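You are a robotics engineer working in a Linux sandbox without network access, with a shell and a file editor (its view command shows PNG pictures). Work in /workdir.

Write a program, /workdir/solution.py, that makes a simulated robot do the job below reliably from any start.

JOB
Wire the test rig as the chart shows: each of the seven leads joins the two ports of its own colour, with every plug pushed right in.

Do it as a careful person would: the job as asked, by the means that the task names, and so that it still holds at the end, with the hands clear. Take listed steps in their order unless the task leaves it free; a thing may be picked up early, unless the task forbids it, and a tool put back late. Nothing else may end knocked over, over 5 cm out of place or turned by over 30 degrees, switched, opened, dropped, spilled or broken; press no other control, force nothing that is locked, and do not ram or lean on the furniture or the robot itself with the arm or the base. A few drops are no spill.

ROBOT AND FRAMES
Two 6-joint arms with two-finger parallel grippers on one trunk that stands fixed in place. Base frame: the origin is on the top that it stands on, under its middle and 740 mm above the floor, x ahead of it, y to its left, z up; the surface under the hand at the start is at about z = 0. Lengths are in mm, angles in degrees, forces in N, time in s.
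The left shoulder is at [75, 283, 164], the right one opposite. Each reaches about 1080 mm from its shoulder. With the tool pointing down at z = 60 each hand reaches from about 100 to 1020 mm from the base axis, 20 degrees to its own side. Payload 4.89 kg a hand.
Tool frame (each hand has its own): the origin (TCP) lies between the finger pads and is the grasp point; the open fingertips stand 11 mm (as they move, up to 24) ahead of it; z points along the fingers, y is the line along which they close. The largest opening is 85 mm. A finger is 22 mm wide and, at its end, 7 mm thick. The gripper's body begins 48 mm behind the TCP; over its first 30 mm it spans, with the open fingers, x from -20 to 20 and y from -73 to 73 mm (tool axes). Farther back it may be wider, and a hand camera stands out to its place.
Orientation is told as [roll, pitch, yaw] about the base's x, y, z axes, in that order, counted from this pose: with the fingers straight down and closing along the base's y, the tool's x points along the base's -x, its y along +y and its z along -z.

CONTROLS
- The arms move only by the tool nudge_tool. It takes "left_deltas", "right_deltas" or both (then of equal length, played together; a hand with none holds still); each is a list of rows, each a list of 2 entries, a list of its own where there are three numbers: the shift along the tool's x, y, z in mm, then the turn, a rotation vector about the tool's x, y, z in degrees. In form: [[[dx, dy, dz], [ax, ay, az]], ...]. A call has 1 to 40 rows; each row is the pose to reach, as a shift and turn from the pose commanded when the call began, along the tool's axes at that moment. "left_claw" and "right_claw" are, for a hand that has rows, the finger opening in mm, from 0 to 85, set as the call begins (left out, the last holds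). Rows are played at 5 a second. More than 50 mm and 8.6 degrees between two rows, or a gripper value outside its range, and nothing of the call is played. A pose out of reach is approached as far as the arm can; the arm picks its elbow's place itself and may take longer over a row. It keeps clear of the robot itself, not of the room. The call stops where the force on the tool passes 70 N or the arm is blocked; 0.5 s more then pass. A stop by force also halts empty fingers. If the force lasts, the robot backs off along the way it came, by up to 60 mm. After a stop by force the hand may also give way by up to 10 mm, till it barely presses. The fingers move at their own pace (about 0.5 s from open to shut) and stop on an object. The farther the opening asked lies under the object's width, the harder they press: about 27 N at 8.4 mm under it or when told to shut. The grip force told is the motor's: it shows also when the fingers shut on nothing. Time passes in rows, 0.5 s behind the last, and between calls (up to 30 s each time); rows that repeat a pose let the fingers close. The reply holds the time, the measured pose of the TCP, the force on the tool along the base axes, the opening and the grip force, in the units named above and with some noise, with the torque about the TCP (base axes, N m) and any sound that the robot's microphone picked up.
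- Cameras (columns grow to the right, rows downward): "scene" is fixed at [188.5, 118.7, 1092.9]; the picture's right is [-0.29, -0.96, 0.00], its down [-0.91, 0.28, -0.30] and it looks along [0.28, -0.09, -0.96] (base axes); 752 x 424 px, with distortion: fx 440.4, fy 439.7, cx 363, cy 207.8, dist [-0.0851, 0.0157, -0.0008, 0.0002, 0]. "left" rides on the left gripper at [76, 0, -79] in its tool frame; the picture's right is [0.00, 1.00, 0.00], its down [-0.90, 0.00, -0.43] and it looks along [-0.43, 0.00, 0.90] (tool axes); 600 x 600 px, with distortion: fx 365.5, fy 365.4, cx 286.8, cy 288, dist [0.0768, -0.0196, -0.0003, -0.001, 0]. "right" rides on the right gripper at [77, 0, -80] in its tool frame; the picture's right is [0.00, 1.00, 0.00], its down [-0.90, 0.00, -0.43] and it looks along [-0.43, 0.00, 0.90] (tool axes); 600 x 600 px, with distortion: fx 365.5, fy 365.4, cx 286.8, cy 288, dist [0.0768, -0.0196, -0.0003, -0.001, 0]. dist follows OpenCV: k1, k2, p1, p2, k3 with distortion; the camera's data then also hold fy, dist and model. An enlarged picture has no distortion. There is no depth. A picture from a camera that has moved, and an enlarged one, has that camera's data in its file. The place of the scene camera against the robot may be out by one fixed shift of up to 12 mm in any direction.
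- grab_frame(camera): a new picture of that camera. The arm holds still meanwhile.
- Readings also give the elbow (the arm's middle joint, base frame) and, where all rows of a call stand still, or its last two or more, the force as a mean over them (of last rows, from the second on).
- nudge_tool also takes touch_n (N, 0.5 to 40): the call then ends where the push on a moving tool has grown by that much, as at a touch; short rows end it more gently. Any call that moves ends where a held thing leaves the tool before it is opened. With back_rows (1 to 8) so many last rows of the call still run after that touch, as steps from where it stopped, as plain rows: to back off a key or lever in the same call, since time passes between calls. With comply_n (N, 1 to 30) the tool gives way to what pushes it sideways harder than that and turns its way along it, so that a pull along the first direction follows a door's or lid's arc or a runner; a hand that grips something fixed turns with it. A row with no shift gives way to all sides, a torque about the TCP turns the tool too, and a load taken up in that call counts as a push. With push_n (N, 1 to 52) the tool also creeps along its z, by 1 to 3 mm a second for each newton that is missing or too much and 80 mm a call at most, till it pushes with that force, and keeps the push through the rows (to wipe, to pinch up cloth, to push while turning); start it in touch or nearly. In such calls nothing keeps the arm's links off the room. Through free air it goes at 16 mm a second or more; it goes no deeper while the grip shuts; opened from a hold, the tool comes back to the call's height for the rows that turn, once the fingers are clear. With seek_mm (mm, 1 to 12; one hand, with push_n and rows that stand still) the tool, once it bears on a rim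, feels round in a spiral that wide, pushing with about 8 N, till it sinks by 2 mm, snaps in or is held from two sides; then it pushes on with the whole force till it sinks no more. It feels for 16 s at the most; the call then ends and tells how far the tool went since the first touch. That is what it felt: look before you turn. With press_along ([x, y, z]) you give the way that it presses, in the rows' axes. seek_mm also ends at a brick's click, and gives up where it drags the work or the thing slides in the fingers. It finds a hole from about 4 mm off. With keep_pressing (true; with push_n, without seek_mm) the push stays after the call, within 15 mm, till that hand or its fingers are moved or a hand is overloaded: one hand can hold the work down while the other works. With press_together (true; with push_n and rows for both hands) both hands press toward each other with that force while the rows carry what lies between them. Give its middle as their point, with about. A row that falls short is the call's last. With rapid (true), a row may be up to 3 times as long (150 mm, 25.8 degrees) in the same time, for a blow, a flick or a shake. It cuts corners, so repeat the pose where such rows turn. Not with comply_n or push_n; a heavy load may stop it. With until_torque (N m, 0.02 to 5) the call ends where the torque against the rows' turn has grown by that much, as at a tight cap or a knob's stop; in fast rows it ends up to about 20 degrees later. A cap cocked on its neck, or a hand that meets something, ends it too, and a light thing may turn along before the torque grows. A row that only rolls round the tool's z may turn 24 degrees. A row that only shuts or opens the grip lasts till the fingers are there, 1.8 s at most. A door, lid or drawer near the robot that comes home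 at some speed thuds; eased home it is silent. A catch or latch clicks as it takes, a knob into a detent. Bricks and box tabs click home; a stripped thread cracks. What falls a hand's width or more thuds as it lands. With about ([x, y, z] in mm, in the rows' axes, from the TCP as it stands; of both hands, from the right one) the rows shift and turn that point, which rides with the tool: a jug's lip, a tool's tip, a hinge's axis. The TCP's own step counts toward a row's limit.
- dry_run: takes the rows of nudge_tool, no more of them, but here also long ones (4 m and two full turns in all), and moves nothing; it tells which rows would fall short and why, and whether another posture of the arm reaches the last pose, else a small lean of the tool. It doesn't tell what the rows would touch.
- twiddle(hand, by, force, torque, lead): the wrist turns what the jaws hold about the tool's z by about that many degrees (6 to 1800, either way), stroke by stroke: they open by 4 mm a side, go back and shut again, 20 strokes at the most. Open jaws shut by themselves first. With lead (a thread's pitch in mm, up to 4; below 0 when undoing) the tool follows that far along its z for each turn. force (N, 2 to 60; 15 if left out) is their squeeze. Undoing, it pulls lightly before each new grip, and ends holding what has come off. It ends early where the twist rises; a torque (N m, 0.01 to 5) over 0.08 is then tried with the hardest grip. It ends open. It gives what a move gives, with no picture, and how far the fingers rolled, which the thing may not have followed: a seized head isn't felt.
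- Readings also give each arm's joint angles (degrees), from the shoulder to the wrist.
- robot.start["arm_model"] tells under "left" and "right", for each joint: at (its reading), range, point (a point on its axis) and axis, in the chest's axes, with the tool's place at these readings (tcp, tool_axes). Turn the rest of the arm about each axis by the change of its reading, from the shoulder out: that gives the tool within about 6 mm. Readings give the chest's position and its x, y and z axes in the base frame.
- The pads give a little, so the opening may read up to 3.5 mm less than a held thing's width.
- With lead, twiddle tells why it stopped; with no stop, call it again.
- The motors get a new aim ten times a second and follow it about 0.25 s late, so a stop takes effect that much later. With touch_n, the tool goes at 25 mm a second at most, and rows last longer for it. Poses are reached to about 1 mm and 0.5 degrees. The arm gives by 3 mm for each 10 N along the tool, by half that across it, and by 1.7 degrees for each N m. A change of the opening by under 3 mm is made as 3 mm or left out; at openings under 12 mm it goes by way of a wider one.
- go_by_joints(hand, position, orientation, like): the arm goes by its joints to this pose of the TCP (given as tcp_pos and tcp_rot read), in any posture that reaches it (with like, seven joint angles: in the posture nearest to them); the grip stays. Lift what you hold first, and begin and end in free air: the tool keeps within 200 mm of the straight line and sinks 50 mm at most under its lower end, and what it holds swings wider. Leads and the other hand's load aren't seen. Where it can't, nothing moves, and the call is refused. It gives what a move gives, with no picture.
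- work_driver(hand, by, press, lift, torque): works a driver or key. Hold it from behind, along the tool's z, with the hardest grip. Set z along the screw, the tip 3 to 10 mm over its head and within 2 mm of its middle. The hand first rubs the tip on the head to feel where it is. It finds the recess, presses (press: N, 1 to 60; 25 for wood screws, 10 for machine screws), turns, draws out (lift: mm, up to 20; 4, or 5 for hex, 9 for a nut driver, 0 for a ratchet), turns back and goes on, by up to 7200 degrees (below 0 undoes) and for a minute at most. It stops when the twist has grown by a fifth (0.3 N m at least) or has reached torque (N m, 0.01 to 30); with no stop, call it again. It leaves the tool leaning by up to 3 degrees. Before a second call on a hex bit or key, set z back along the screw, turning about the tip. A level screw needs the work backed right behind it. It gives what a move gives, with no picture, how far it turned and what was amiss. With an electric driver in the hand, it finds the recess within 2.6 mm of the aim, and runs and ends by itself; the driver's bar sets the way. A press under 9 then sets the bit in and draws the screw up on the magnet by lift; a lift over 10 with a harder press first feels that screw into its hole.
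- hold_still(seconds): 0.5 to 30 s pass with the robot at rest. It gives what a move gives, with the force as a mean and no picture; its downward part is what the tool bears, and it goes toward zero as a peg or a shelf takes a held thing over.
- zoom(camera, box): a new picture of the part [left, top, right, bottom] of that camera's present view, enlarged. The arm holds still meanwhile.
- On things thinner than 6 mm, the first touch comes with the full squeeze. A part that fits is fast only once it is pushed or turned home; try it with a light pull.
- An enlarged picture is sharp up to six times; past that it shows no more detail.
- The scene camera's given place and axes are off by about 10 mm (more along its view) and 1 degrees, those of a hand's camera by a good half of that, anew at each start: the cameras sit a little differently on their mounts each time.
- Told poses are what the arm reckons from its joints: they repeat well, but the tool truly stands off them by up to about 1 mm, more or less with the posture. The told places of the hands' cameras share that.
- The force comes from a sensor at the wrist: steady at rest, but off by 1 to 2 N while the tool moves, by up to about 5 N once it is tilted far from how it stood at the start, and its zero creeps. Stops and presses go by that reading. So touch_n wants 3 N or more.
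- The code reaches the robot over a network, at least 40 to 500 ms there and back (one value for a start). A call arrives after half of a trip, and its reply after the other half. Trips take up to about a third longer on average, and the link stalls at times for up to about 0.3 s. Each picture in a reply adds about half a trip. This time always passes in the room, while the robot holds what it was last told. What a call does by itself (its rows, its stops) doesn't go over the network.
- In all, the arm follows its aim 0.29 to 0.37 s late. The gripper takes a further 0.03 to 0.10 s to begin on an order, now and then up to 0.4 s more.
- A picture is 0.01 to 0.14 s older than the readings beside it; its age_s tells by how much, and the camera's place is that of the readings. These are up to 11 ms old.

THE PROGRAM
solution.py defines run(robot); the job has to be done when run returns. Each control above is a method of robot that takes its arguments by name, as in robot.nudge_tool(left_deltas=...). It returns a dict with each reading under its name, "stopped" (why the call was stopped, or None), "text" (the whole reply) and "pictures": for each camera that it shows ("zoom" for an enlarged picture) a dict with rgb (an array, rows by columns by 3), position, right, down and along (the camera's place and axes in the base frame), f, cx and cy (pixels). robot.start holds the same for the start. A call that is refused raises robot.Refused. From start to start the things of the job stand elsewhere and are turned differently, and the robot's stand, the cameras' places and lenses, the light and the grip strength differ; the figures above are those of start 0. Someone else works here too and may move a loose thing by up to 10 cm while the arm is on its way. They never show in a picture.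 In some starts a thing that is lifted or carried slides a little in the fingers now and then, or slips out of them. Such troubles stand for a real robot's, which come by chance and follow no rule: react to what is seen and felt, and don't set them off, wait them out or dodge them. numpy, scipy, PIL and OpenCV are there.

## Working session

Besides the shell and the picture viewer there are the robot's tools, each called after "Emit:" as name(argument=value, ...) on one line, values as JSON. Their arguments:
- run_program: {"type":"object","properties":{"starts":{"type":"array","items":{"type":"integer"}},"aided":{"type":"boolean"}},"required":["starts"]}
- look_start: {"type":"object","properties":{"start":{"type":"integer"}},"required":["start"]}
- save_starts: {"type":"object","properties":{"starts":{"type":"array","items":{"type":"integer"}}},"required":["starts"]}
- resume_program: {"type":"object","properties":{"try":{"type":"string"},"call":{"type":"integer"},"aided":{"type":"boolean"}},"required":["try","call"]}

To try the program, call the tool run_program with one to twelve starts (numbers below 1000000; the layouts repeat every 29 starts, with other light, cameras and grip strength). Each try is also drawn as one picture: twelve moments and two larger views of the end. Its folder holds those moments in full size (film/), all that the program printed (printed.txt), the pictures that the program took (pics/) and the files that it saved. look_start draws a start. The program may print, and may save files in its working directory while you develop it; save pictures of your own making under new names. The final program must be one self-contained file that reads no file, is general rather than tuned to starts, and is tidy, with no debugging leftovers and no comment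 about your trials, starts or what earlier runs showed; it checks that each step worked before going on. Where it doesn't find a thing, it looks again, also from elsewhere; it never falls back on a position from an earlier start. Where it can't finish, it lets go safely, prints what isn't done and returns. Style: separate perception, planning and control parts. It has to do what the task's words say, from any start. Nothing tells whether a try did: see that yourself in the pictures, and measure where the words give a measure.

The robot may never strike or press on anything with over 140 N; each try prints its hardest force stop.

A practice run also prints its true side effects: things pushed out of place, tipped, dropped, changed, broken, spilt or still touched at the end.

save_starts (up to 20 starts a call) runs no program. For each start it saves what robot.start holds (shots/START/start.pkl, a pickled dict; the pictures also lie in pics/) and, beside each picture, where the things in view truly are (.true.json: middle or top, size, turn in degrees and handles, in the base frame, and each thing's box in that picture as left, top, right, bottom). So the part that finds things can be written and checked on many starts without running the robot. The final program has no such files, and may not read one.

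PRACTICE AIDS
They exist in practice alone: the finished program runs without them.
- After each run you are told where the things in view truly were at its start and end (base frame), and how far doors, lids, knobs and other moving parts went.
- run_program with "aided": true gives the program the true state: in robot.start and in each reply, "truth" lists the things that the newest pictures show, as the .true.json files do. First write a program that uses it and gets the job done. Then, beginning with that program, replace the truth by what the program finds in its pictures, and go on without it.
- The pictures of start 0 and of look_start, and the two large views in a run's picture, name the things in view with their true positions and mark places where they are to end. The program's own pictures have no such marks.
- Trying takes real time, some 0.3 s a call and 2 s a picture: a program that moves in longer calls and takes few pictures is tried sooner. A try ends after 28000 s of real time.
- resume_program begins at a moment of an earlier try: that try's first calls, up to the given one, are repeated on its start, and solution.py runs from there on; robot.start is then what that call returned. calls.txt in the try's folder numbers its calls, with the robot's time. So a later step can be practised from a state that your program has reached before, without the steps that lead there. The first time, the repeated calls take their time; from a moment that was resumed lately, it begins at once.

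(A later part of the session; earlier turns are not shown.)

View /workdir/v/sc0.png

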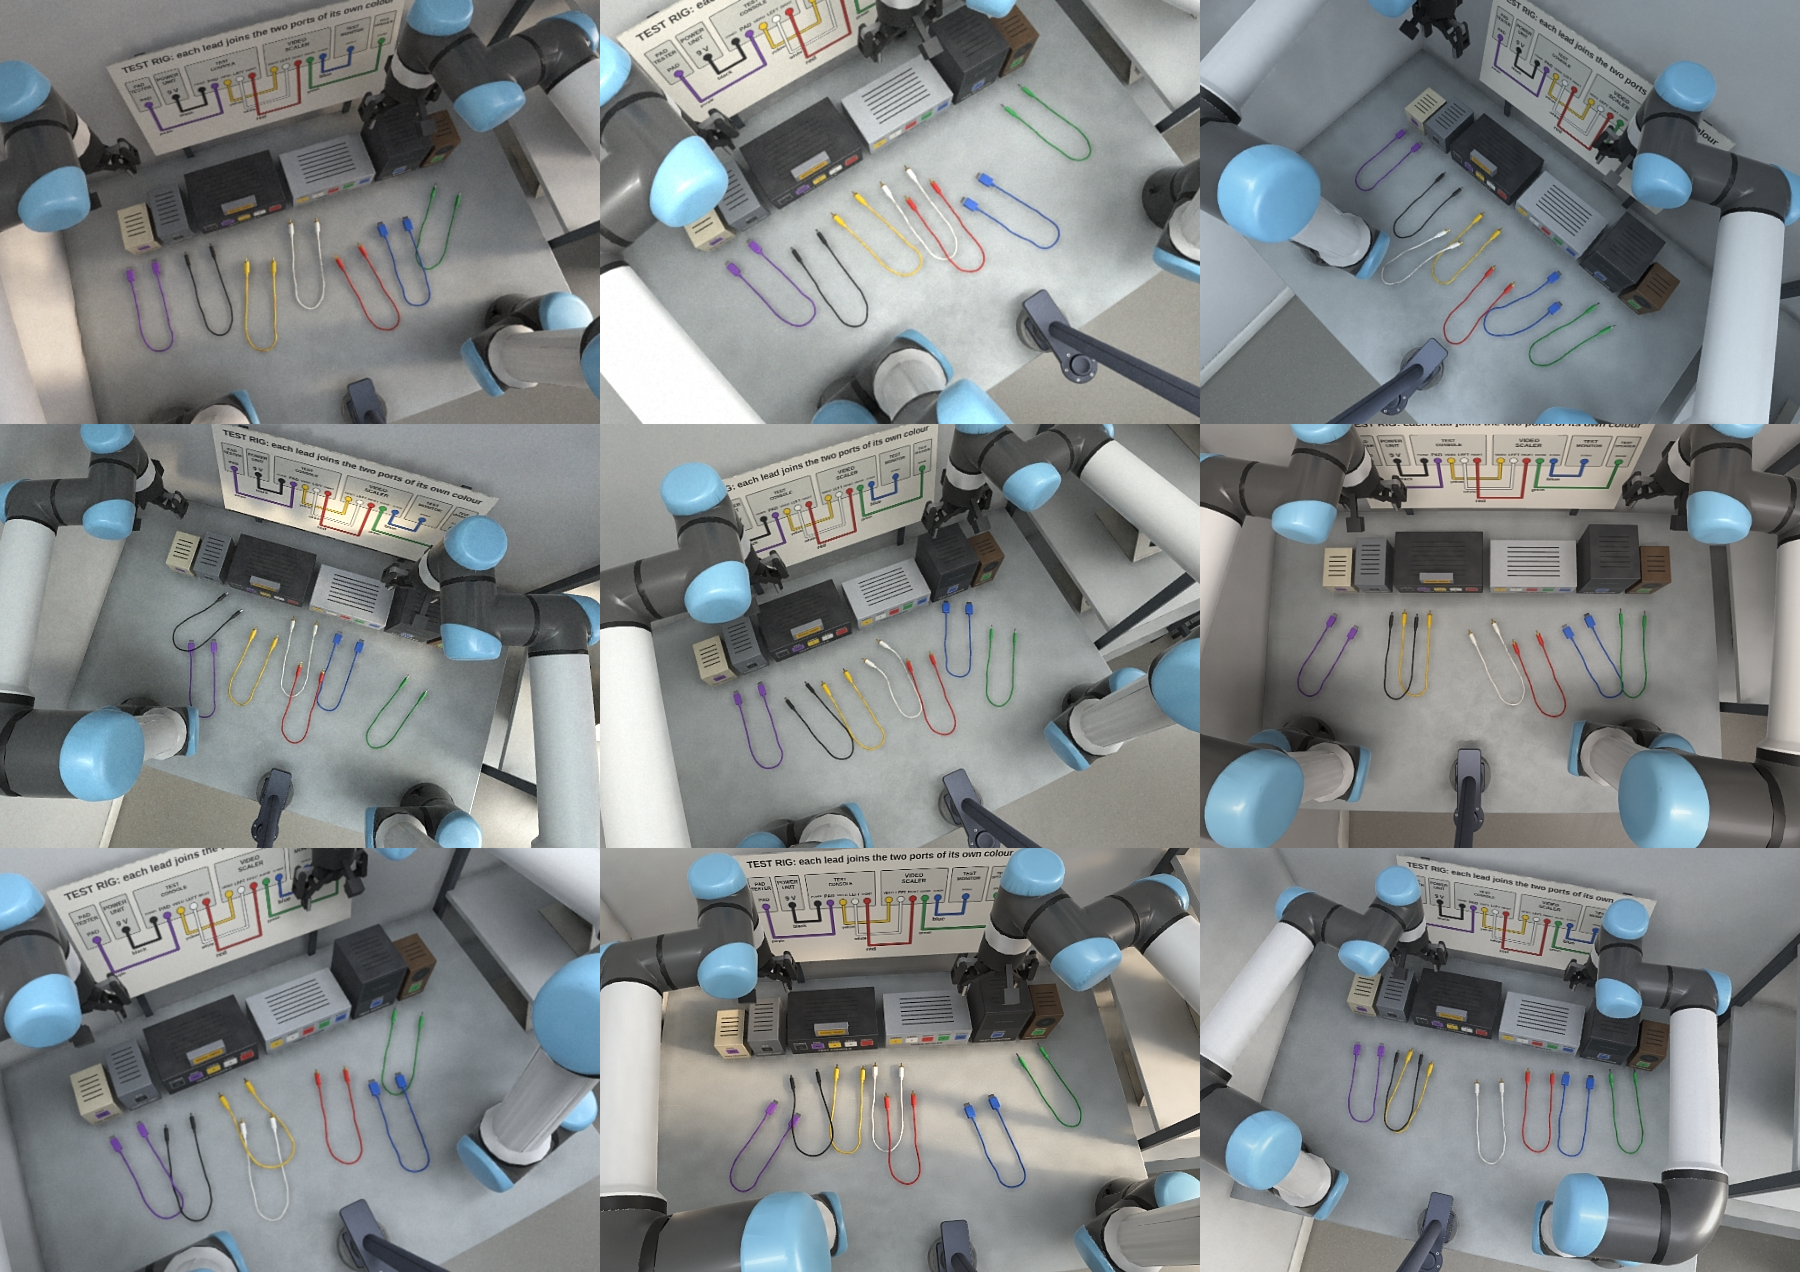

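View /workdir/v/s0.png

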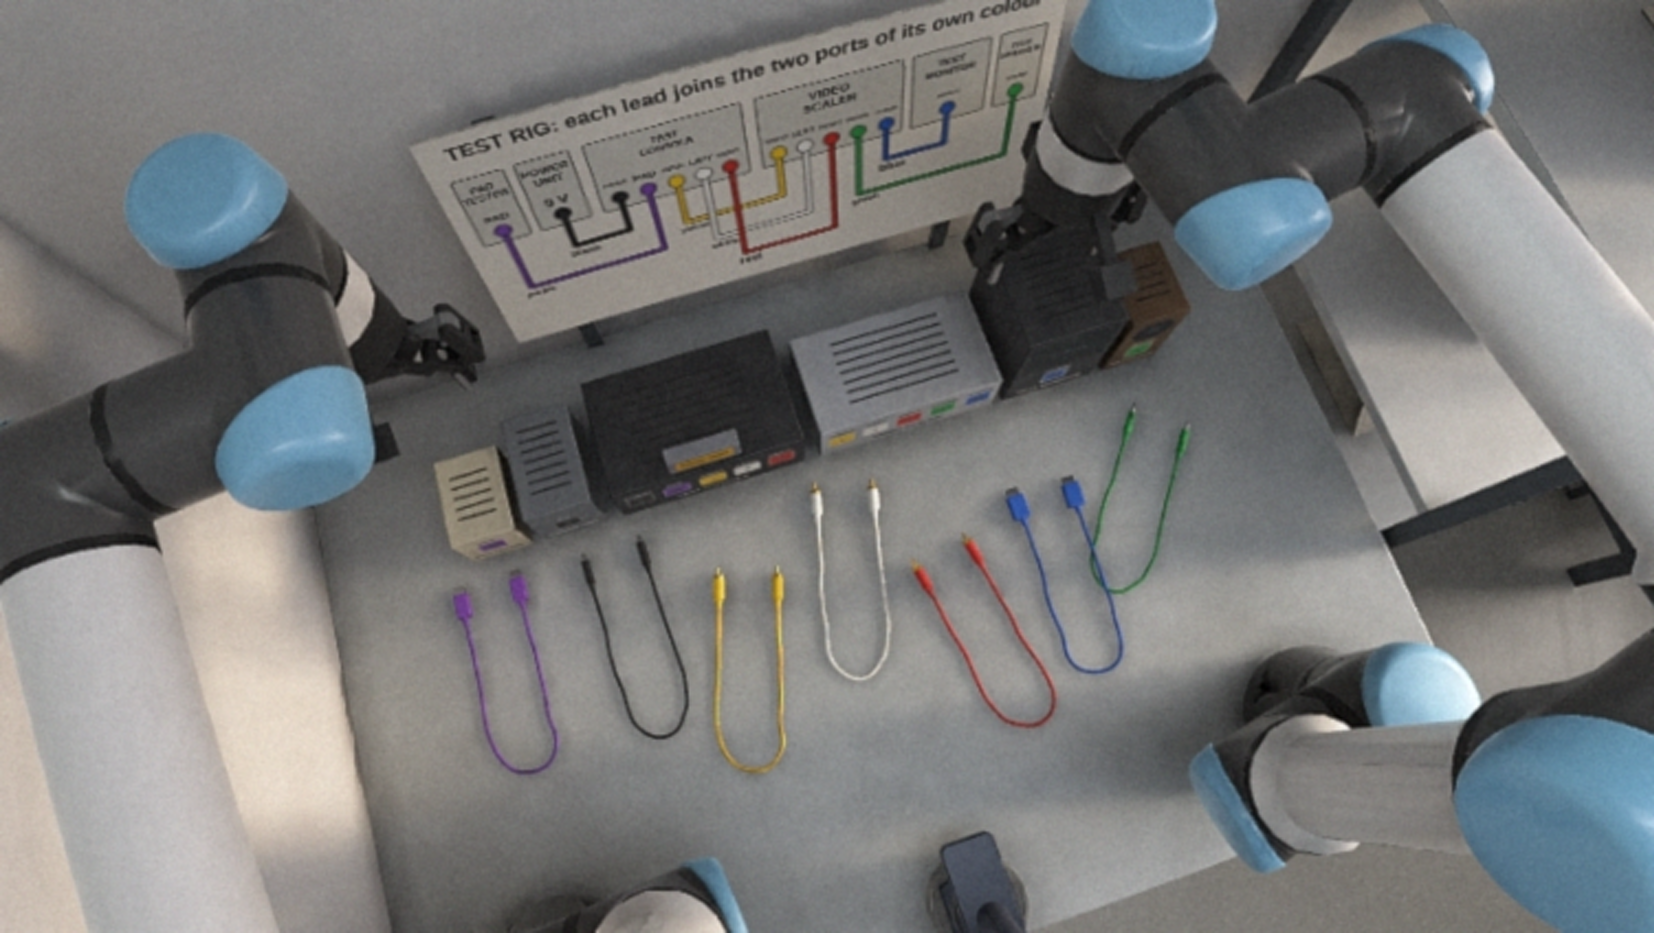

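View /workdir/v/sc1.png

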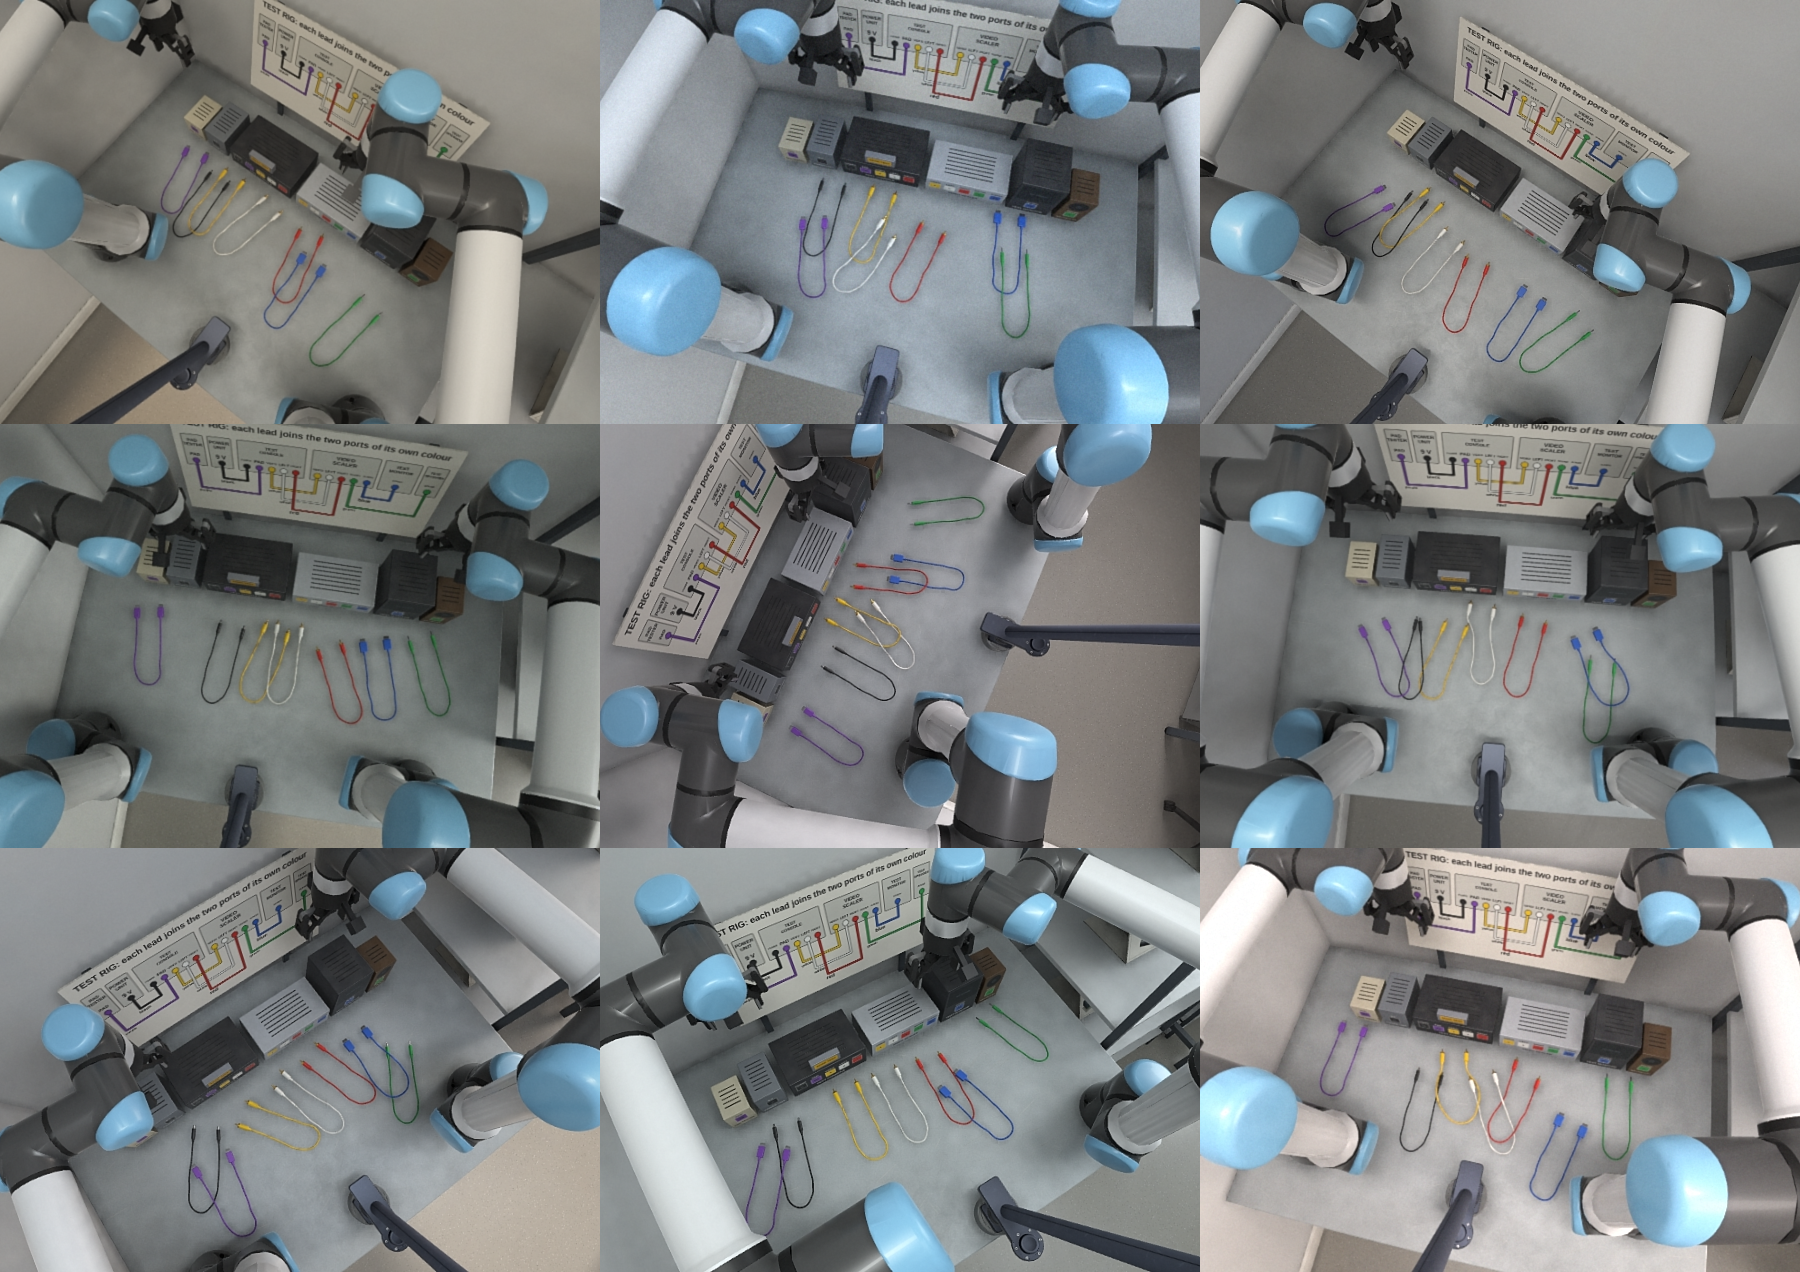

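View /workdir/v/sc2.png

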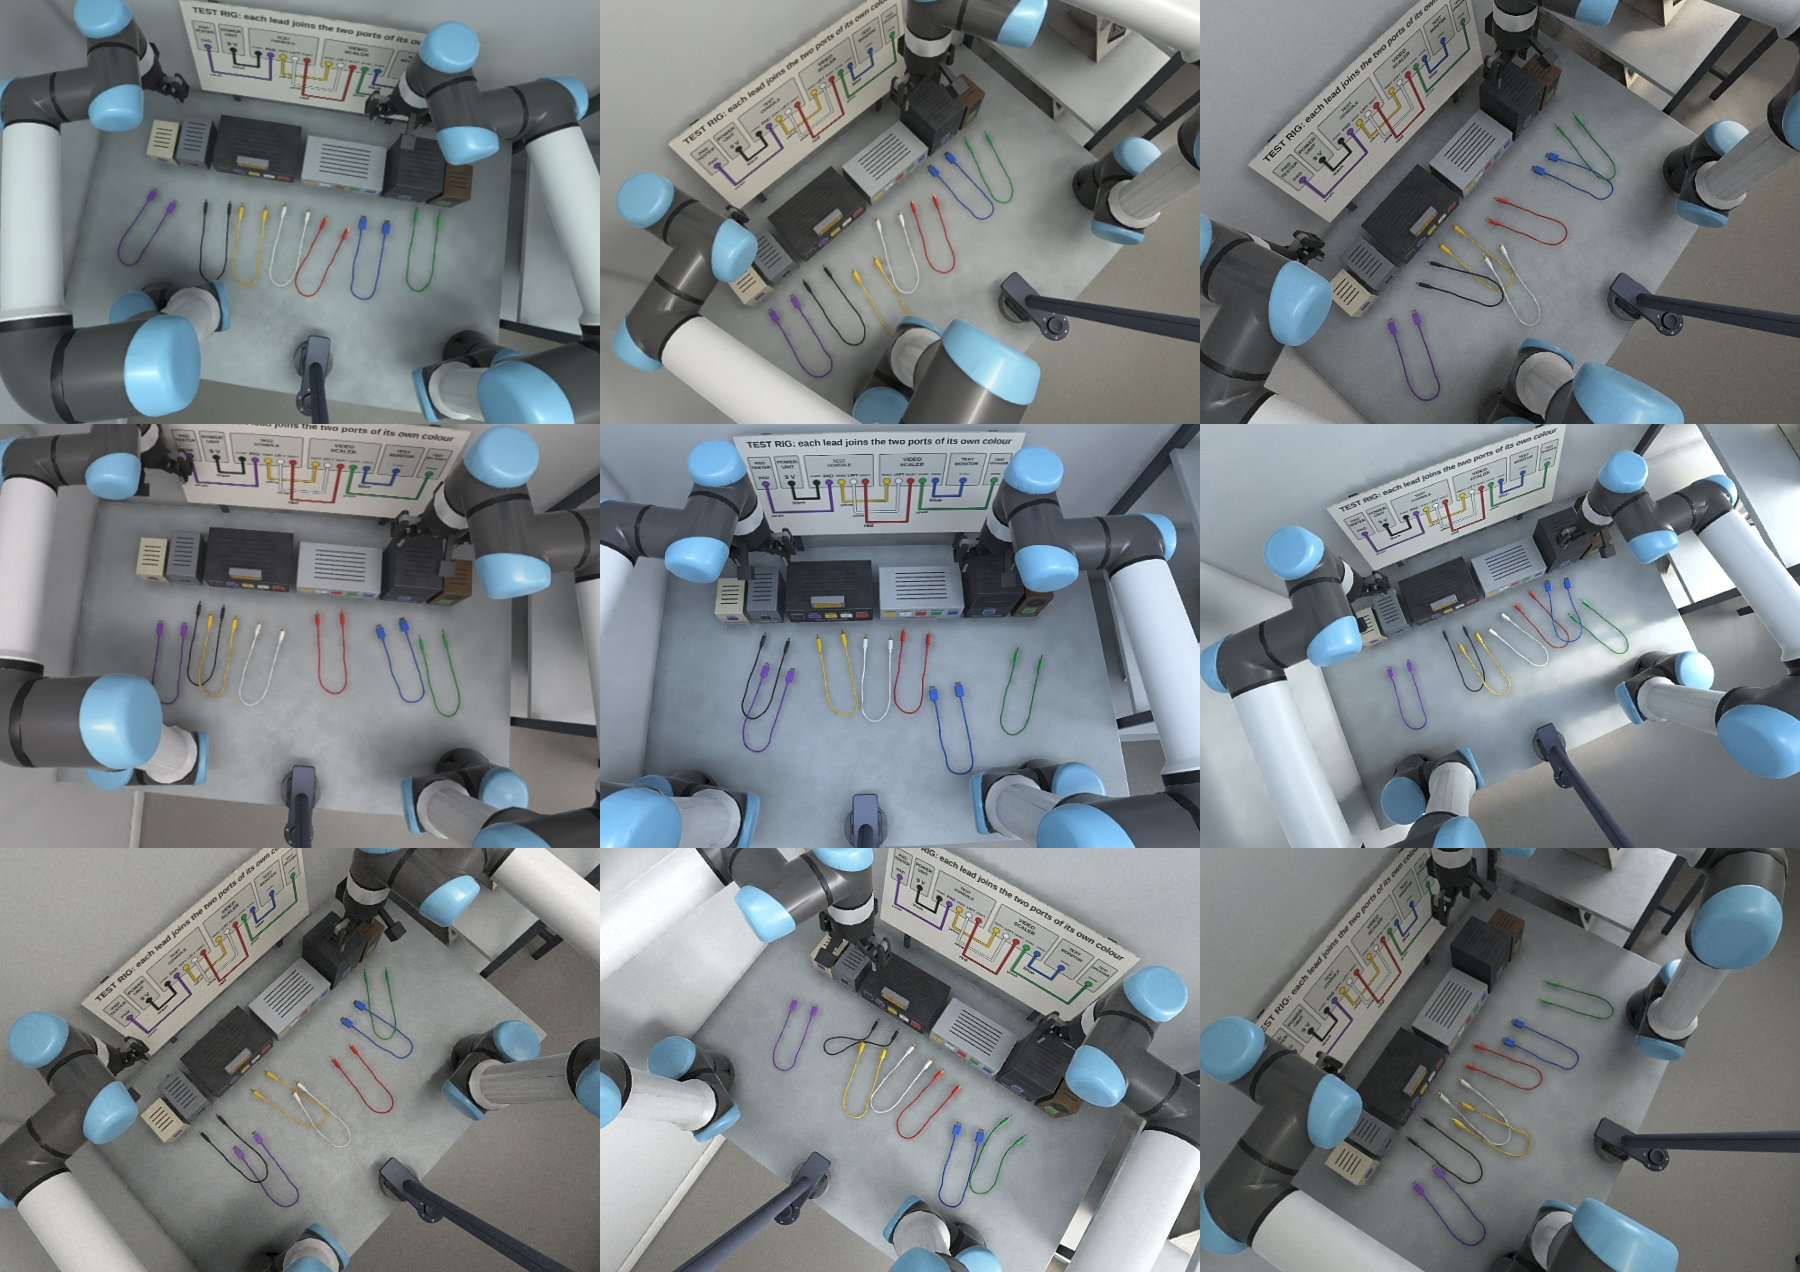

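```bash
cd /workdir; python3 -c "
import json,pickle,numpy as np
for i in range(32):
    s=pickle.load(open(f'shots/{i}/start.pkl','rb'))
    T={}
    for c in ['scene','left','right']:
        for t in json.load(open(f'shots/{i}/pics/000_{c}.true.json'))['things']:
            T[(t['name'],tuple(t['centre']))]=t
    print(i,s['left_tcp_pos'],s['right_tcp_pos'],s['left_tcp_rot'],s['chest position'], s['pictures']['scene']['position'], s['pictures']['left']['f'],len(T))
    print('   ',' '.join('%s(%d,%d,%d|%d,%d)'%(t['name'][:3],*t['centre'],t['yaw'],t['tilt']) for t in T.values() if 'plug' in t['name']), [t['name'] for t in T.values() if 'rig' not in t['name']])
"
```

```text
0 [551.5, 337.3, 379.5] [525.9, -195.4, 347.8] [0.0, 0.0, 0.0] [-0.2, -0.1, 163.9] [ 188.5  118.7 1092.9] 365.5 16
    pur(463,443,5|-90,90) pur(462,377,5|-90,90) bla(458,296,5|-88,90) bla(460,230,5|-88,90) yel(397,160,6|-106,90) yel(378,96,6|-106,90) whi(458,26,6|-103,90) whi(442,-39,6|-103,90) red(339,-61,6|-80,90) red(350,-126,6|-80,90) []
1 [518.4, 372.4, 380.6] [561.3, -0.9, 308.5] [0.0, 0.0, 0.1] [-0.0, 0.2, 164.2] [ 190.7  253.8 1060.8] 365.5 16
    pur(448,490,5|-75,90) pur(465,426,5|-75,90) bla(401,358,5|-86,90) bla(406,292,5|-86,90) yel(421,241,6|-75,90) yel(437,177,6|-75,90) whi(423,117,6|-88,90) whi(426,51,6|-88,90) red(367,87,6|-87,90) red(371,21,6|-87,90) []
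2 [543.7, 421.5, 344.2] [558.2, -54.4, 327.3] [0.0, 0.0, 0.0] [-0.1, 0.2, 164.0] [ 120.9  -81.3 1043.4] 365.5 16
    pur(416,508,5|-91,90) pur(416,442,5|-91,90) bla(394,322,5|-90,90) bla(394,256,5|-96,90) yel(378,161,6|-92,90) yel(376,95,6|-92,90) whi(279,203,6|-109,90) whi(280,155,6|-114,89) red(287,39,6|-89,90) red(289,-26,6|-94,90) []
3 [583.4, 435.1, 288.3] [543.1, -142.3, 332.7] [-0.1, 0.0, -0.1] [0.0, -0.0, 164.0] [ 280.7   55.2 1086.9] 365.5 16
    pur(308,344,5|-72,90) pur(328,282,5|-72,90) bla(474,304,5|-124,90) bla(438,249,5|-124,90) yel(397,185,6|-97,90) yel(388,119,6|-97,90) whi(456,84,6|-85,90) whi(462,18,6|-85,90) red(335,30,6|-91,89) red(335,-37,6|-89,90) []
4 [502.0, 250.3, 376.1] [529.3, -185.9, 329.8] [0.0, 0.0, 0.0] [-0.1, -0.1, 164.2] [  90.4  185.7 1044.6] 365.5 16
    pur(453,415,5|-91,90) pur(451,349,5|-91,90) bla(387,293,5|-71,90) bla(408,231,5|-71,90) yel(392,193,6|-81,90) yel(402,128,6|-81,90) whi(413,63,6|-58,90) whi(448,6,6|-58,90) red(363,-33,6|-96,90) red(356,-99,6|-96,90) []
5 [566.0, 185.0, 319.4] [561.9, -354.1, 347.4] [-0.1, 0.2, 0.2] [-0.1, -0.1, 163.8] [ 222.   -37.5 1104.2] 365.5 16
    pur(383,370,5|-119,90) pur(351,312,5|-119,90) bla(386,211,5|-94,90) bla(381,145,5|-94,90) yel(393,176,6|-92,90) yel(390,110,6|-92,90) whi(342,-2,6|-64,90) whi(370,-61,6|-64,90) red(316,-114,6|-69,90) red(340,-175,6|-69,90) []
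6 [479.2, 291.8, 334.2] [589.5, -194.2, 303.1] [0.0, 0.0, 0.0] [0.1, 0.0, 164.0] [   3.9  163.9 1014.1] 365.5 16
    pur(399,386,5|-79,90) pur(406,323,5|-82,90) bla(376,278,5|-103,90) bla(378,216,5|-99,90) yel(396,136,6|-82,90) yel(405,70,6|-82,90) whi(320,120,6|-104,90) whi(305,56,6|-104,90) red(358,-78,6|-107,90) red(339,-141,6|-107,90) []
7 [513.8, 344.0, 313.1] [467.7, -79.8, 339.5] [-0.2, -0.1, 0.0] [-0.1, -0.0, 164.0] [  24.8  146.5 1046.7] 365.5 16
    pur(367,393,5|-123,90) pur(331,338,5|-123,90) bla(430,342,5|-80,90) bla(442,277,5|-80,90) yel(450,231,6|-97,90) yel(442,166,6|-97,90) whi(449,134,6|-96,90) whi(442,69,6|-95,90) red(365,111,6|-89,90) red(367,46,6|-93,90) []
8 [539.8, 153.9, 327.6] [554.6, -245.5, 328.1] [0.0, -0.1, 0.0] [0.1, 0.1, 164.1] [  17.8 -113.6 1388. ] 365.5 16
    pur(405,327,5|-82,90) pur(415,261,5|-82,90) bla(406,214,5|-87,90) bla(414,148,5|-87,90) yel(419,182,6|-97,90) yel(394,117,6|-92,90) whi(368,-18,6|-76,90) whi(384,-82,6|-76,90) red(427,-144,6|-83,90) red(435,-210,6|-83,90) []
9 [504.5, 472.0, 307.8] [465.8, -93.3, 370.7] [0.0, 0.0, 0.0] [0.1, 0.1, 164.0] [ 148.2 -126.1 1042.8] 365.5 16
    pur(394,428,5|-75,90) pur(411,364,5|-75,90) bla(373,317,5|-87,90) bla(377,251,5|-86,90) yel(408,284,6|-88,90) yel(411,218,6|-87,90) whi(409,137,6|-103,90) whi(394,73,6|-103,90) red(387,-9,6|-81,90) red(407,-72,6|-79,90) []
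10 [547.5, 235.6, 372.0] [574.9, -174.6, 348.8] [0.0, 0.0, 0.0] [-0.1, -0.1, 164.1] [  64.9   -9.3 1021.9] 365.5 16
    pur(329,306,5|-78,90) pur(346,248,5|-76,88) bla(453,290,5|-90,90) bla(453,224,5|-90,90) yel(468,146,6|-97,90) yel(461,81,6|-95,90) whi(384,98,6|-109,90) whi(338,58,6|-107,90) red(395,-7,6|-104,90) red(379,-71,6|-104,90) []
11 [596.9, 452.3, 358.2] [536.7, -163.9, 316.3] [0.0, 0.1, 0.0] [-0.0, 0.1, 164.1] [ 228.6  -66.5 1104.5] 365.5 16
    pur(365,403,5|-115,90) pur(337,343,5|-115,90) bla(400,314,5|-90,90) bla(406,259,5|-91,90) yel(442,281,6|-102,90) yel(429,216,6|-98,90) whi(372,160,6|-95,90) whi(366,95,6|-95,90) red(340,55,6|-76,90) red(356,-9,6|-76,90) []
12 [527.6, 191.5, 310.9] [579.1, -350.4, 304.4] [0.0, -0.1, 0.1] [0.1, -0.2, 163.9] [ 212.   -55.1 1096.3] 365.5 16
    pur(416,373,5|-80,90) pur(428,308,5|-80,90) bla(409,140,5|-96,90) bla(402,74,5|-96,90) yel(427,17,6|-104,90) yel(411,-47,6|-96,90) whi(431,-17,6|-90,90) whi(431,-83,6|-90,90) red(376,-140,6|-66,90) red(403,-200,6|-66,90) []
13 [534.6, 408.3, 340.9] [558.1, -58.9, 296.2] [0.0, 0.0, 0.2] [-0.3, 0.1, 163.7] [ 256.2  209.2 1079.2] 365.5 16
    pur(420,492,5|-100,90) pur(409,427,5|-100,90) bla(410,294,5|-96,90) bla(403,228,5|-96,90) yel(459,164,6|-94,90) yel(457,97,6|-95,90) whi(387,117,6|-116,90) whi(360,68,6|-118,90) red(429,39,6|-72,90) red(449,-24,6|-72,90) []
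14 [489.4, 274.3, 393.4] [520.2, -210.7, 319.8] [0.0, 0.0, 0.0] [-0.0, -0.2, 164.0] [ 167.8   47.2 1047.4] 365.5 16
    pur(328,375,5|-58,90) pur(353,313,5|-58,90) bla(361,235,5|-98,90) bla(357,220,5|-82,90) yel(362,156,6|-108,90) yel(354,97,6|-108,90) whi(419,91,6|-97,90) whi(411,26,6|-97,90) red(393,-52,6|-102,90) red(379,-116,6|-102,90) []
15 [502.1, 250.3, 317.5] [564.4, -239.5, 324.5] [0.0, 0.1, 0.0] [-0.1, 0.0, 164.1] [ 204.8  117.5 1080.9] 365.5 16
    pur(313,318,5|-91,89) pur(297,225,5|-103,90) bla(403,272,5|-126,90) bla(363,219,5|-120,90) yel(343,154,6|-54,90) yel(380,100,6|-59,90) whi(370,21,6|-76,90) whi(394,-20,6|-74,90) red(384,-82,6|-72,90) red(404,-145,6|-72,90) []
16 [554.4, 314.3, 393.4] [467.7, -83.0, 350.8] [0.0, 0.0, 0.0] [-0.0, 0.0, 164.0] [  78.7  255.9 1034.2] 365.5 16
    pur(418,431,5|-126,90) pur(378,377,5|-126,87) bla(446,378,5|-104,90) bla(430,314,5|-104,90) yel(456,194,6|-93,90) yel(453,130,6|-96,90) whi(445,81,6|-91,90) whi(438,16,6|-97,90) red(428,-49,6|-94,90) red(412,-114,6|-89,90) []
17 [503.4, 247.3, 333.1] [525.8, -197.3, 361.1] [0.0, 0.0, 0.0] [-0.1, 0.1, 163.9] [ -38.7  -37.9 1051.9] 365.5 16
    pur(373,454,5|-92,90) pur(371,388,5|-92,90) bla(279,203,5|-90,90) bla(279,137,5|-90,90) yel(344,149,6|-77,90) yel(358,85,6|-77,90) whi(285,52,6|-62,90) whi(317,-5,6|-62,88) red(364,-51,6|-96,90) red(323,-118,6|-101,90) []
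18 [533.0, 428.3, 314.8] [557.1, -70.3, 315.8] [0.0, 0.0, 0.0] [-0.1, 0.1, 164.0] [ 208.   100.8 1095.8] 365.5 16
    pur(363,508,5|-112,90) pur(339,447,5|-112,90) bla(355,351,5|-85,90) bla(361,286,5|-85,90) yel(360,253,6|-88,90) yel(362,187,6|-88,90) whi(380,136,6|-94,90) whi(375,70,6|-94,90) red(362,23,6|-108,90) red(342,-40,6|-108,90) []
19 [522.2, 433.6, 294.6] [471.5, -56.0, 388.2] [0.0, 0.1, -0.1] [-0.1, -0.1, 163.9] [ 164.9  287.2 1057.6] 365.5 16
    pur(404,495,5|-98,90) pur(395,429,5|-98,90) bla(406,380,5|-96,90) bla(400,314,5|-96,90) yel(340,264,6|-101,90) yel(327,200,6|-101,90) whi(407,126,6|-117,90) whi(377,67,6|-117,90) red(379,19,6|-117,90) red(349,-39,6|-117,90) []
20 [544.5, 414.4, 384.9] [538.0, -156.9, 340.9] [0.0, 0.0, 0.0] [-0.1, 0.1, 164.0] [ 247.9  260.5 1061.1] 365.5 16
    pur(429,436,5|-120,90) pur(396,379,5|-120,90) bla(437,303,5|-65,90) bla(451,241,5|-66,90) yel(460,195,6|-90,90) yel(465,132,6|-90,90) whi(348,148,6|-109,89) whi(335,97,6|-114,90) red(405,55,6|-72,90) red(426,-7,6|-72,90) []
21 [671.4, 357.3, 291.9] [533.9, -172.4, 387.5] [0.0, 0.0, 0.1] [0.1, 0.1, 164.0] [ 255.7   59.6 1100.3] 365.5 16
    pur(382,412,5|-90,90) pur(383,346,5|-90,90) bla(443,311,5|-94,90) bla(439,246,5|-94,90) yel(418,277,6|-95,90) yel(412,211,6|-95,90) whi(405,146,6|-101,90) whi(392,82,6|-101,90) red(443,-10,6|-83,90) red(451,-76,6|-83,90) []
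22 [527.7, 191.1, 317.7] [499.3, -255.6, 326.4] [0.1, 0.0, -0.1] [0.0, 0.0, 164.1] [  92.9  -24.4 1075.1] 365.5 16
    pur(377,253,5|-107,90) pur(362,188,5|-107,90) bla(461,262,5|-105,90) bla(443,198,5|-105,90) yel(449,115,6|-80,90) yel(461,50,6|-80,90) whi(446,-6,6|-94,90) whi(442,-72,6|-94,90) red(464,-107,6|-100,90) red(452,-172,6|-100,90) []
23 [528.6, 289.1, 378.1] [500.9, -252.6, 288.4] [0.0, -0.1, 0.0] [-0.0, 0.0, 164.0] [ 268.4  105.1 1057.1] 365.5 16
    pur(402,380,5|-95,90) pur(396,314,5|-95,90) bla(447,170,5|-89,90) bla(434,103,5|-87,90) yel(387,137,6|-78,90) yel(400,73,6|-80,90) whi(399,25,6|-62,90) whi(430,-33,6|-62,90) red(442,-85,6|-72,90) red(463,-147,6|-72,90) []
24 [610.0, 275.1, 334.6] [491.8, -268.7, 360.7] [0.0, 0.0, 0.0] [0.1, -0.0, 164.1] [ 278.5  126.2 1081.6] 365.5 16
    pur(357,255,5|-97,90) pur(349,190,5|-97,90) bla(458,293,5|-89,90) bla(459,227,5|-89,90) yel(441,104,6|-80,90) yel(455,40,6|-78,90) whi(358,30,6|-105,90) whi(371,1,6|-86,90) red(347,-120,6|-98,90) red(338,-185,6|-98,90) []
25 [454.2, 137.0, 392.8] [530.3, -308.8, 341.4] [0.0, 0.1, 0.0] [0.0, 0.1, 164.0] [ 177.5 -112.6 1053.5] 365.5 16
    pur(374,347,5|-74,90) pur(392,283,5|-74,90) bla(457,104,5|-84,90) bla(463,39,5|-84,90) yel(380,100,6|-74,90) yel(399,37,6|-74,90) whi(452,-22,6|-96,90) whi(445,-88,6|-96,90) red(434,-129,6|-99,90) red(424,-194,6|-99,90) []
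26 [582.6, 288.1, 355.8] [602.1, -212.9, 343.3] [0.0, 0.0, 0.0] [0.0, 0.0, 164.0] [ 256.3  265.5 1038.7] 365.5 16
    pur(385,355,5|-109,90) pur(364,293,5|-109,90) bla(467,261,5|-97,90) bla(460,196,5|-97,90) yel(388,158,6|-94,90) yel(393,107,6|-87,90) whi(458,120,6|-103,90) whi(431,55,6|-96,90) red(442,5,6|-82,90) red(451,-60,6|-82,90) []
27 [529.3, 186.5, 351.9] [560.5, -227.8, 389.5] [0.0, 0.0, 0.0] [-0.1, -0.0, 164.0] [ 117.4 -258.5 1027.4] 365.5 16
    pur(309,334,5|-87,90) pur(315,251,5|-93,90) bla(398,289,5|-89,90) bla(412,224,5|-80,90) yel(389,108,6|-102,90) yel(375,44,6|-102,90) whi(401,-31,6|-81,90) whi(412,-97,6|-81,90) red(361,-146,6|-62,90) red(405,-200,6|-62,90) []
28 [559.3, 198.4, 343.6] [551.7, -261.0, 362.1] [0.0, 0.0, 0.0] [0.1, -0.2, 164.1] [ -33.1  -49.9 1020.6] 365.5 16
    pur(348,379,5|-67,90) pur(372,318,5|-71,90) bla(341,230,5|-89,90) bla(338,167,5|-94,90) yel(406,157,6|-83,90) yel(415,92,6|-82,90) whi(332,115,6|-109,88) whi(311,51,6|-112,88) red(340,-98,6|-110,90) red(317,-160,6|-110,90) []
29 [498.0, 257.2, 384.6] [563.7, -227.4, 353.9] [0.1, 0.1, 0.0] [-0.1, -0.1, 164.1] [ 119.6  -77.2 1078.7] 365.5 16
    pur(463,443,5|-90,90) pur(462,377,5|-90,90) bla(458,296,5|-88,90) bla(460,230,5|-88,90) yel(397,160,6|-106,90) yel(378,96,6|-106,90) whi(458,26,6|-103,90) whi(442,-39,6|-103,90) red(339,-61,6|-80,90) red(350,-126,6|-80,90) []
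30 [532.8, 386.1, 394.1] [467.3, -84.6, 378.1] [0.0, 0.0, 0.0] [-0.0, -0.1, 164.0] [ 188.1  331.7 1042.6] 365.5 16
    pur(448,490,5|-75,90) pur(465,426,5|-75,90) bla(401,358,5|-86,90) bla(406,292,5|-86,90) yel(421,241,6|-75,90) yel(437,177,6|-75,90) whi(423,117,6|-88,90) whi(426,51,6|-88,90) red(367,87,6|-87,90) red(371,21,6|-87,90) []
31 [500.7, 357.7, 372.9] [546.5, -128.9, 347.7] [0.0, -0.1, 0.0] [0.1, -0.2, 164.1] [  -9.4   75.6 1024.1] 365.5 16
    pur(416,508,5|-91,90) pur(416,442,5|-91,90) bla(394,322,5|-90,90) bla(394,256,5|-96,90) yel(378,161,6|-92,90) yel(376,95,6|-92,90) whi(279,203,6|-109,90) whi(280,155,6|-114,89) red(287,39,6|-89,90) red(289,-26,6|-94,90) []
```

```bash
cd /workdir; cat > lib0.py <<'E'
import numpy as np, time
from scipy.spatial.transform import Rotation as Rot
R0=np.diag([-1.,1.,-1.])
def rpy(r): return Rot.from_euler('xyz',r,degrees=True).as_matrix()@R0
def ori(tilt=0,yaw=0,roll=0): return rpy([roll,-tilt,yaw])
class Bot:
    def __init__(s,robot):
        s.r=robot; s.last=robot.start
    def pose(s,h): return np.array(s.last[h+'_tcp_pos'],float), rpy(s.last[h+'_tcp_rot'])
    def rows(s,h,p,R,n):
        p0,Rc=s.pose(h); d=Rc.T@(np.array(p,float)-p0); w=Rot.from_matrix(Rc.T@R).as_rotvec(degrees=True)
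        return [[list(map(float,d*k/n)),list(map(float,w*k/n))] for k in range(1,n+1)]
    def need(s,h,p,R,step):
        p0,Rc=s.pose(h)
        return int(max(1,np.ceil(np.linalg.norm(np.array(p)-p0)/step),np.ceil(np.degrees(Rot.from_matrix(Rc.T@R).magnitude())/7)))
    def move(s,step=35,claw=None,show=True,**t):
        kw={k:t.pop(k) for k in list(t) if k not in('left','right')}
        n=max(s.need(h,*v,step) for h,v in t.items())
        a={h+'_deltas':s.rows(h,*v,n) for h,v in t.items()}
        if claw is not None:
            for h in t: a[h+'_claw']=claw
        t0=time.time()
        s.last=s.r.nudge_tool(**a,**kw)
        if show:
            for h in t: s.show(h,'%.1fs'%(time.time()-t0))
        return s.last
    def show(s,h,x=''):
        L=s.last
        print(L['time_s'],h,L[h+'_tcp_pos'],L[h+'_tcp_rot'],'F',L[h+'_contact_force'],'M',L[h+'_moment'],'w',L[h+'_gripper_width'],L[h+'_finger_force'],L['stopped'],list(L['pictures']),x)
E
cat lib0.py > solution.py; cat >> solution.py <<'E'
def run(robot):
    b=Bot(robot)
    r=b.move(left=([400,300,200],ori(0)),right=([400,-200,200],ori(0)))
    print(r['text'])
    t=time.time();r=robot.grab_frame(camera='left');print(time.time()-t, r['text'], list(r))
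    robot.grab_frame(camera='right')
    r=b.move(left=([440,300,70],ori(30)),right=([440,-200,70],ori(30)))
    robot.grab_frame(camera='left');robot.grab_frame(camera='right')
    for c in ['left','right']:
        for box in ([0,100,300,400],[150,100,450,400],[300,100,600,400]):
            t=time.time();r=robot.zoom(camera=c,box=box);print(time.time()-t,r['text'],{k:(v if k!='rgb' else v.shape) for k,v in r['pictures']['zoom'].items()})
    r=b.move(left=([440,150,70],ori(30)),right=([440,-300,70],ori(30)))
    robot.grab_frame(camera='left');robot.grab_frame(camera='right');robot.grab_frame(camera='scene')
E
```

```text
(no output)
```

Emit:
run_program(starts=[0])

```text
start 0: the program ran to its end; ended at 10 s after 16 calls; force stops 0; side effects: none; picture: runs/003_start0/film.png
truly, at the start (base frame, mm): purple rig lead middle [346.0, 410.0, 2.0]; purple rig plug middle [463.0, 443.0, 5.0], turned -90.0 degrees; purple rig plug middle [462.0, 377.0, 5.0], turned -90.0 degrees; black rig lead middle [342.0, 260.0, 3.0]; black rig plug middle [458.0, 296.0, 5.0], turned -88.0 degrees; black rig plug middle [460.0, 230.0, 5.0], turned -88.0 degrees; yellow rig lead middle [275.0, 161.0, 3.0]; yellow rig plug middle [397.0, 160.0, 6.0], turned -106.0 degrees; yellow rig plug middle [378.0, 96.0, 6.0], turned -106.0 degrees; white rig lead middle [336.0, 21.0, 3.0]; white rig plug middle [458.0, 26.0, 6.0], turned -103.0 degrees; white rig plug middle [442.0, -39.0, 6.0], turned -103.0 degrees; red rig lead middle [229.0, -114.0, 3.0]; red rig plug middle [339.0, -61.0, 6.0], turned -80.0 degrees; red rig plug middle [350.0, -126.0, 6.0], turned -80.0 degrees; blue rig lead middle [262.0, -222.0, 4.0]
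truly, at the end (base frame, mm): purple rig lead middle [346.0, 410.0, 2.0]; purple rig plug middle [463.0, 443.0, 5.0], turned -90.0 degrees; purple rig plug middle [462.0, 377.0, 5.0], turned -90.0 degrees; black rig lead middle [342.0, 260.0, 3.0]; black rig plug middle [458.0, 296.0, 5.0], turned -88.0 degrees; black rig plug middle [460.0, 230.0, 5.0], turned -88.0 degrees; yellow rig lead middle [275.0, 161.0, 3.0]; yellow rig plug middle [397.0, 160.0, 6.0], turned -106.0 degrees; yellow rig plug middle [378.0, 96.0, 6.0], turned -106.0 degrees; white rig lead middle [336.0, 21.0, 3.0]; white rig plug middle [458.0, 26.0, 6.0], turned -103.0 degrees; white rig plug middle [442.0, -39.0, 6.0], turned -103.0 degrees; red rig lead middle [229.0, -114.0, 3.0]; red rig plug middle [339.0, -61.0, 6.0], turned -80.0 degrees; red rig plug middle [350.0, -126.0, 6.0], turned -80.0 degrees; blue rig lead middle [262.0, -222.0, 4.0]
1.0, 0.0], [0.0, 0.0, 1.0]]
0.8930094242095947 taken ['stopped', 'text', 'taken', 'pictures']
4.7 left [440.1, 299.9, 70.1] [0.0, -29.9, 0.0] F [-0.7, -0.1, 0.1] M [0.0, -0.12, 0.03] w 85.2 0.1 None [] 1.2s
4.7 right [440.2, -199.9, 70.3] [-0.1, -29.7, -0.1] F [-0.5, -0.5, -1.4] M [0.08, -0.13, 0.02] w 85.2 0.2 None [] 1.2s
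0.8704080581665039 2.03 times; it has an f, cx and cy of its own {'position': array([334.9, 299.3, 100.4]), 'right': array([-1.4e-03,  1.0e+00, -6.0e-04]), 'down': array([0.5659, 0.0012, 0.8245]), 'along': array([ 8.245e-01,  8.000e-04, -5.659e-01]), 'f': 741.3, 'cx': 566.1, 'cy': 374.2, 'age_s': 0.126, 'rgb': (600, 600, 3)}
0.6825165748596191 2.03 times; it has an f, cx and cy of its own {'position': array([334.9, 299.3, 100.4]), 'right': array([-1.4e-03,  1.0e+00, -5.0e-04]), 'down': array([0.566 , 0.0012, 0.8244]), 'along': array([ 8.244e-01,  8.000e-04, -5.660e-01]), 'f': 740.5, 'cx': 273.7, 'cy': 374.1, 'age_s': 0.109, 'rgb': (600, 600, 3)}
0.641298770904541 2.03 times; it has an f, cx and cy of its own {'position': array([334.9, 299.3, 100.5]), 'right': array([-1.3e-03,  1.0e+00, -5.0e-04]), 'down': array([0.566 , 0.0012, 0.8244]), 'along': array([ 8.244e-01,  8.000e-04, -5.660e-01]), 'f': 741.3, 'cx': -15.5, 'cy': 374.2, 'age_s': 0.128, 'rgb': (600, 600, 3)}
0.6465106010437012 2.03 times; it has an f, cx and cy of its own {'position': array([ 334. , -199.5,  102. ]), 'right': array([ 4.0e-04,  1.0e+00, -1.6e-03]), 'down': array([0.5702, 0.001 , 0.8215]), 'along': array([ 0.8215, -0.0013, -0.5702]), 'f': 741.3, 'cx': 566.1, 'cy': 374.2, 'age_s': 0.131, 'rgb': (600, 600, 3)}
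0.6736009120941162 2.03 times; it has an f, cx and cy of its own {'position': array([ 334. , -199.5,  102. ]), 'right': array([ 4.0e-04,  1.0e+00, -1.6e-03]), 'down': array([0.5702, 0.001 , 0.8216]), 'along': array([ 0.8215, -0.0013, -0.5702]), 'f': 740.5, 'cx': 273.7, 'cy': 374.1, 'age_s': 0.118, 'rgb': (600, 600, 3)}
0.6746916770935059 2.03 times; it has an f, cx and cy of its own {'position': array([ 334. , -199.5,  102. ]), 'right': array([ 4.0e-04,  1.0e+00, -1.6e-03]), 'down': array([0.5702, 0.001 , 0.8215]), 'along': array([ 0.8215, -0.0013, -0.5702]), 'f': 741.3, 'cx': -15.5, 'cy': 374.2, 'age_s': 0.114, 'rgb': (600, 600, 3)}
9.3 left [439.5, 149.5, 70.2] [0.1, -30.0, 0.0] F [-0.9, -0.2, -0.2] M [0.02, -0.16, 0.01] w 85.2 0.0 None [] 1.3s
9.3 right [440.0, -300.0, 69.5] [0.2, -30.2, 0.1] F [-0.4, -0.2, -2.4] M [0.01, -0.16, 0.0] w 85.2 0.0 None [] 1.3s
```

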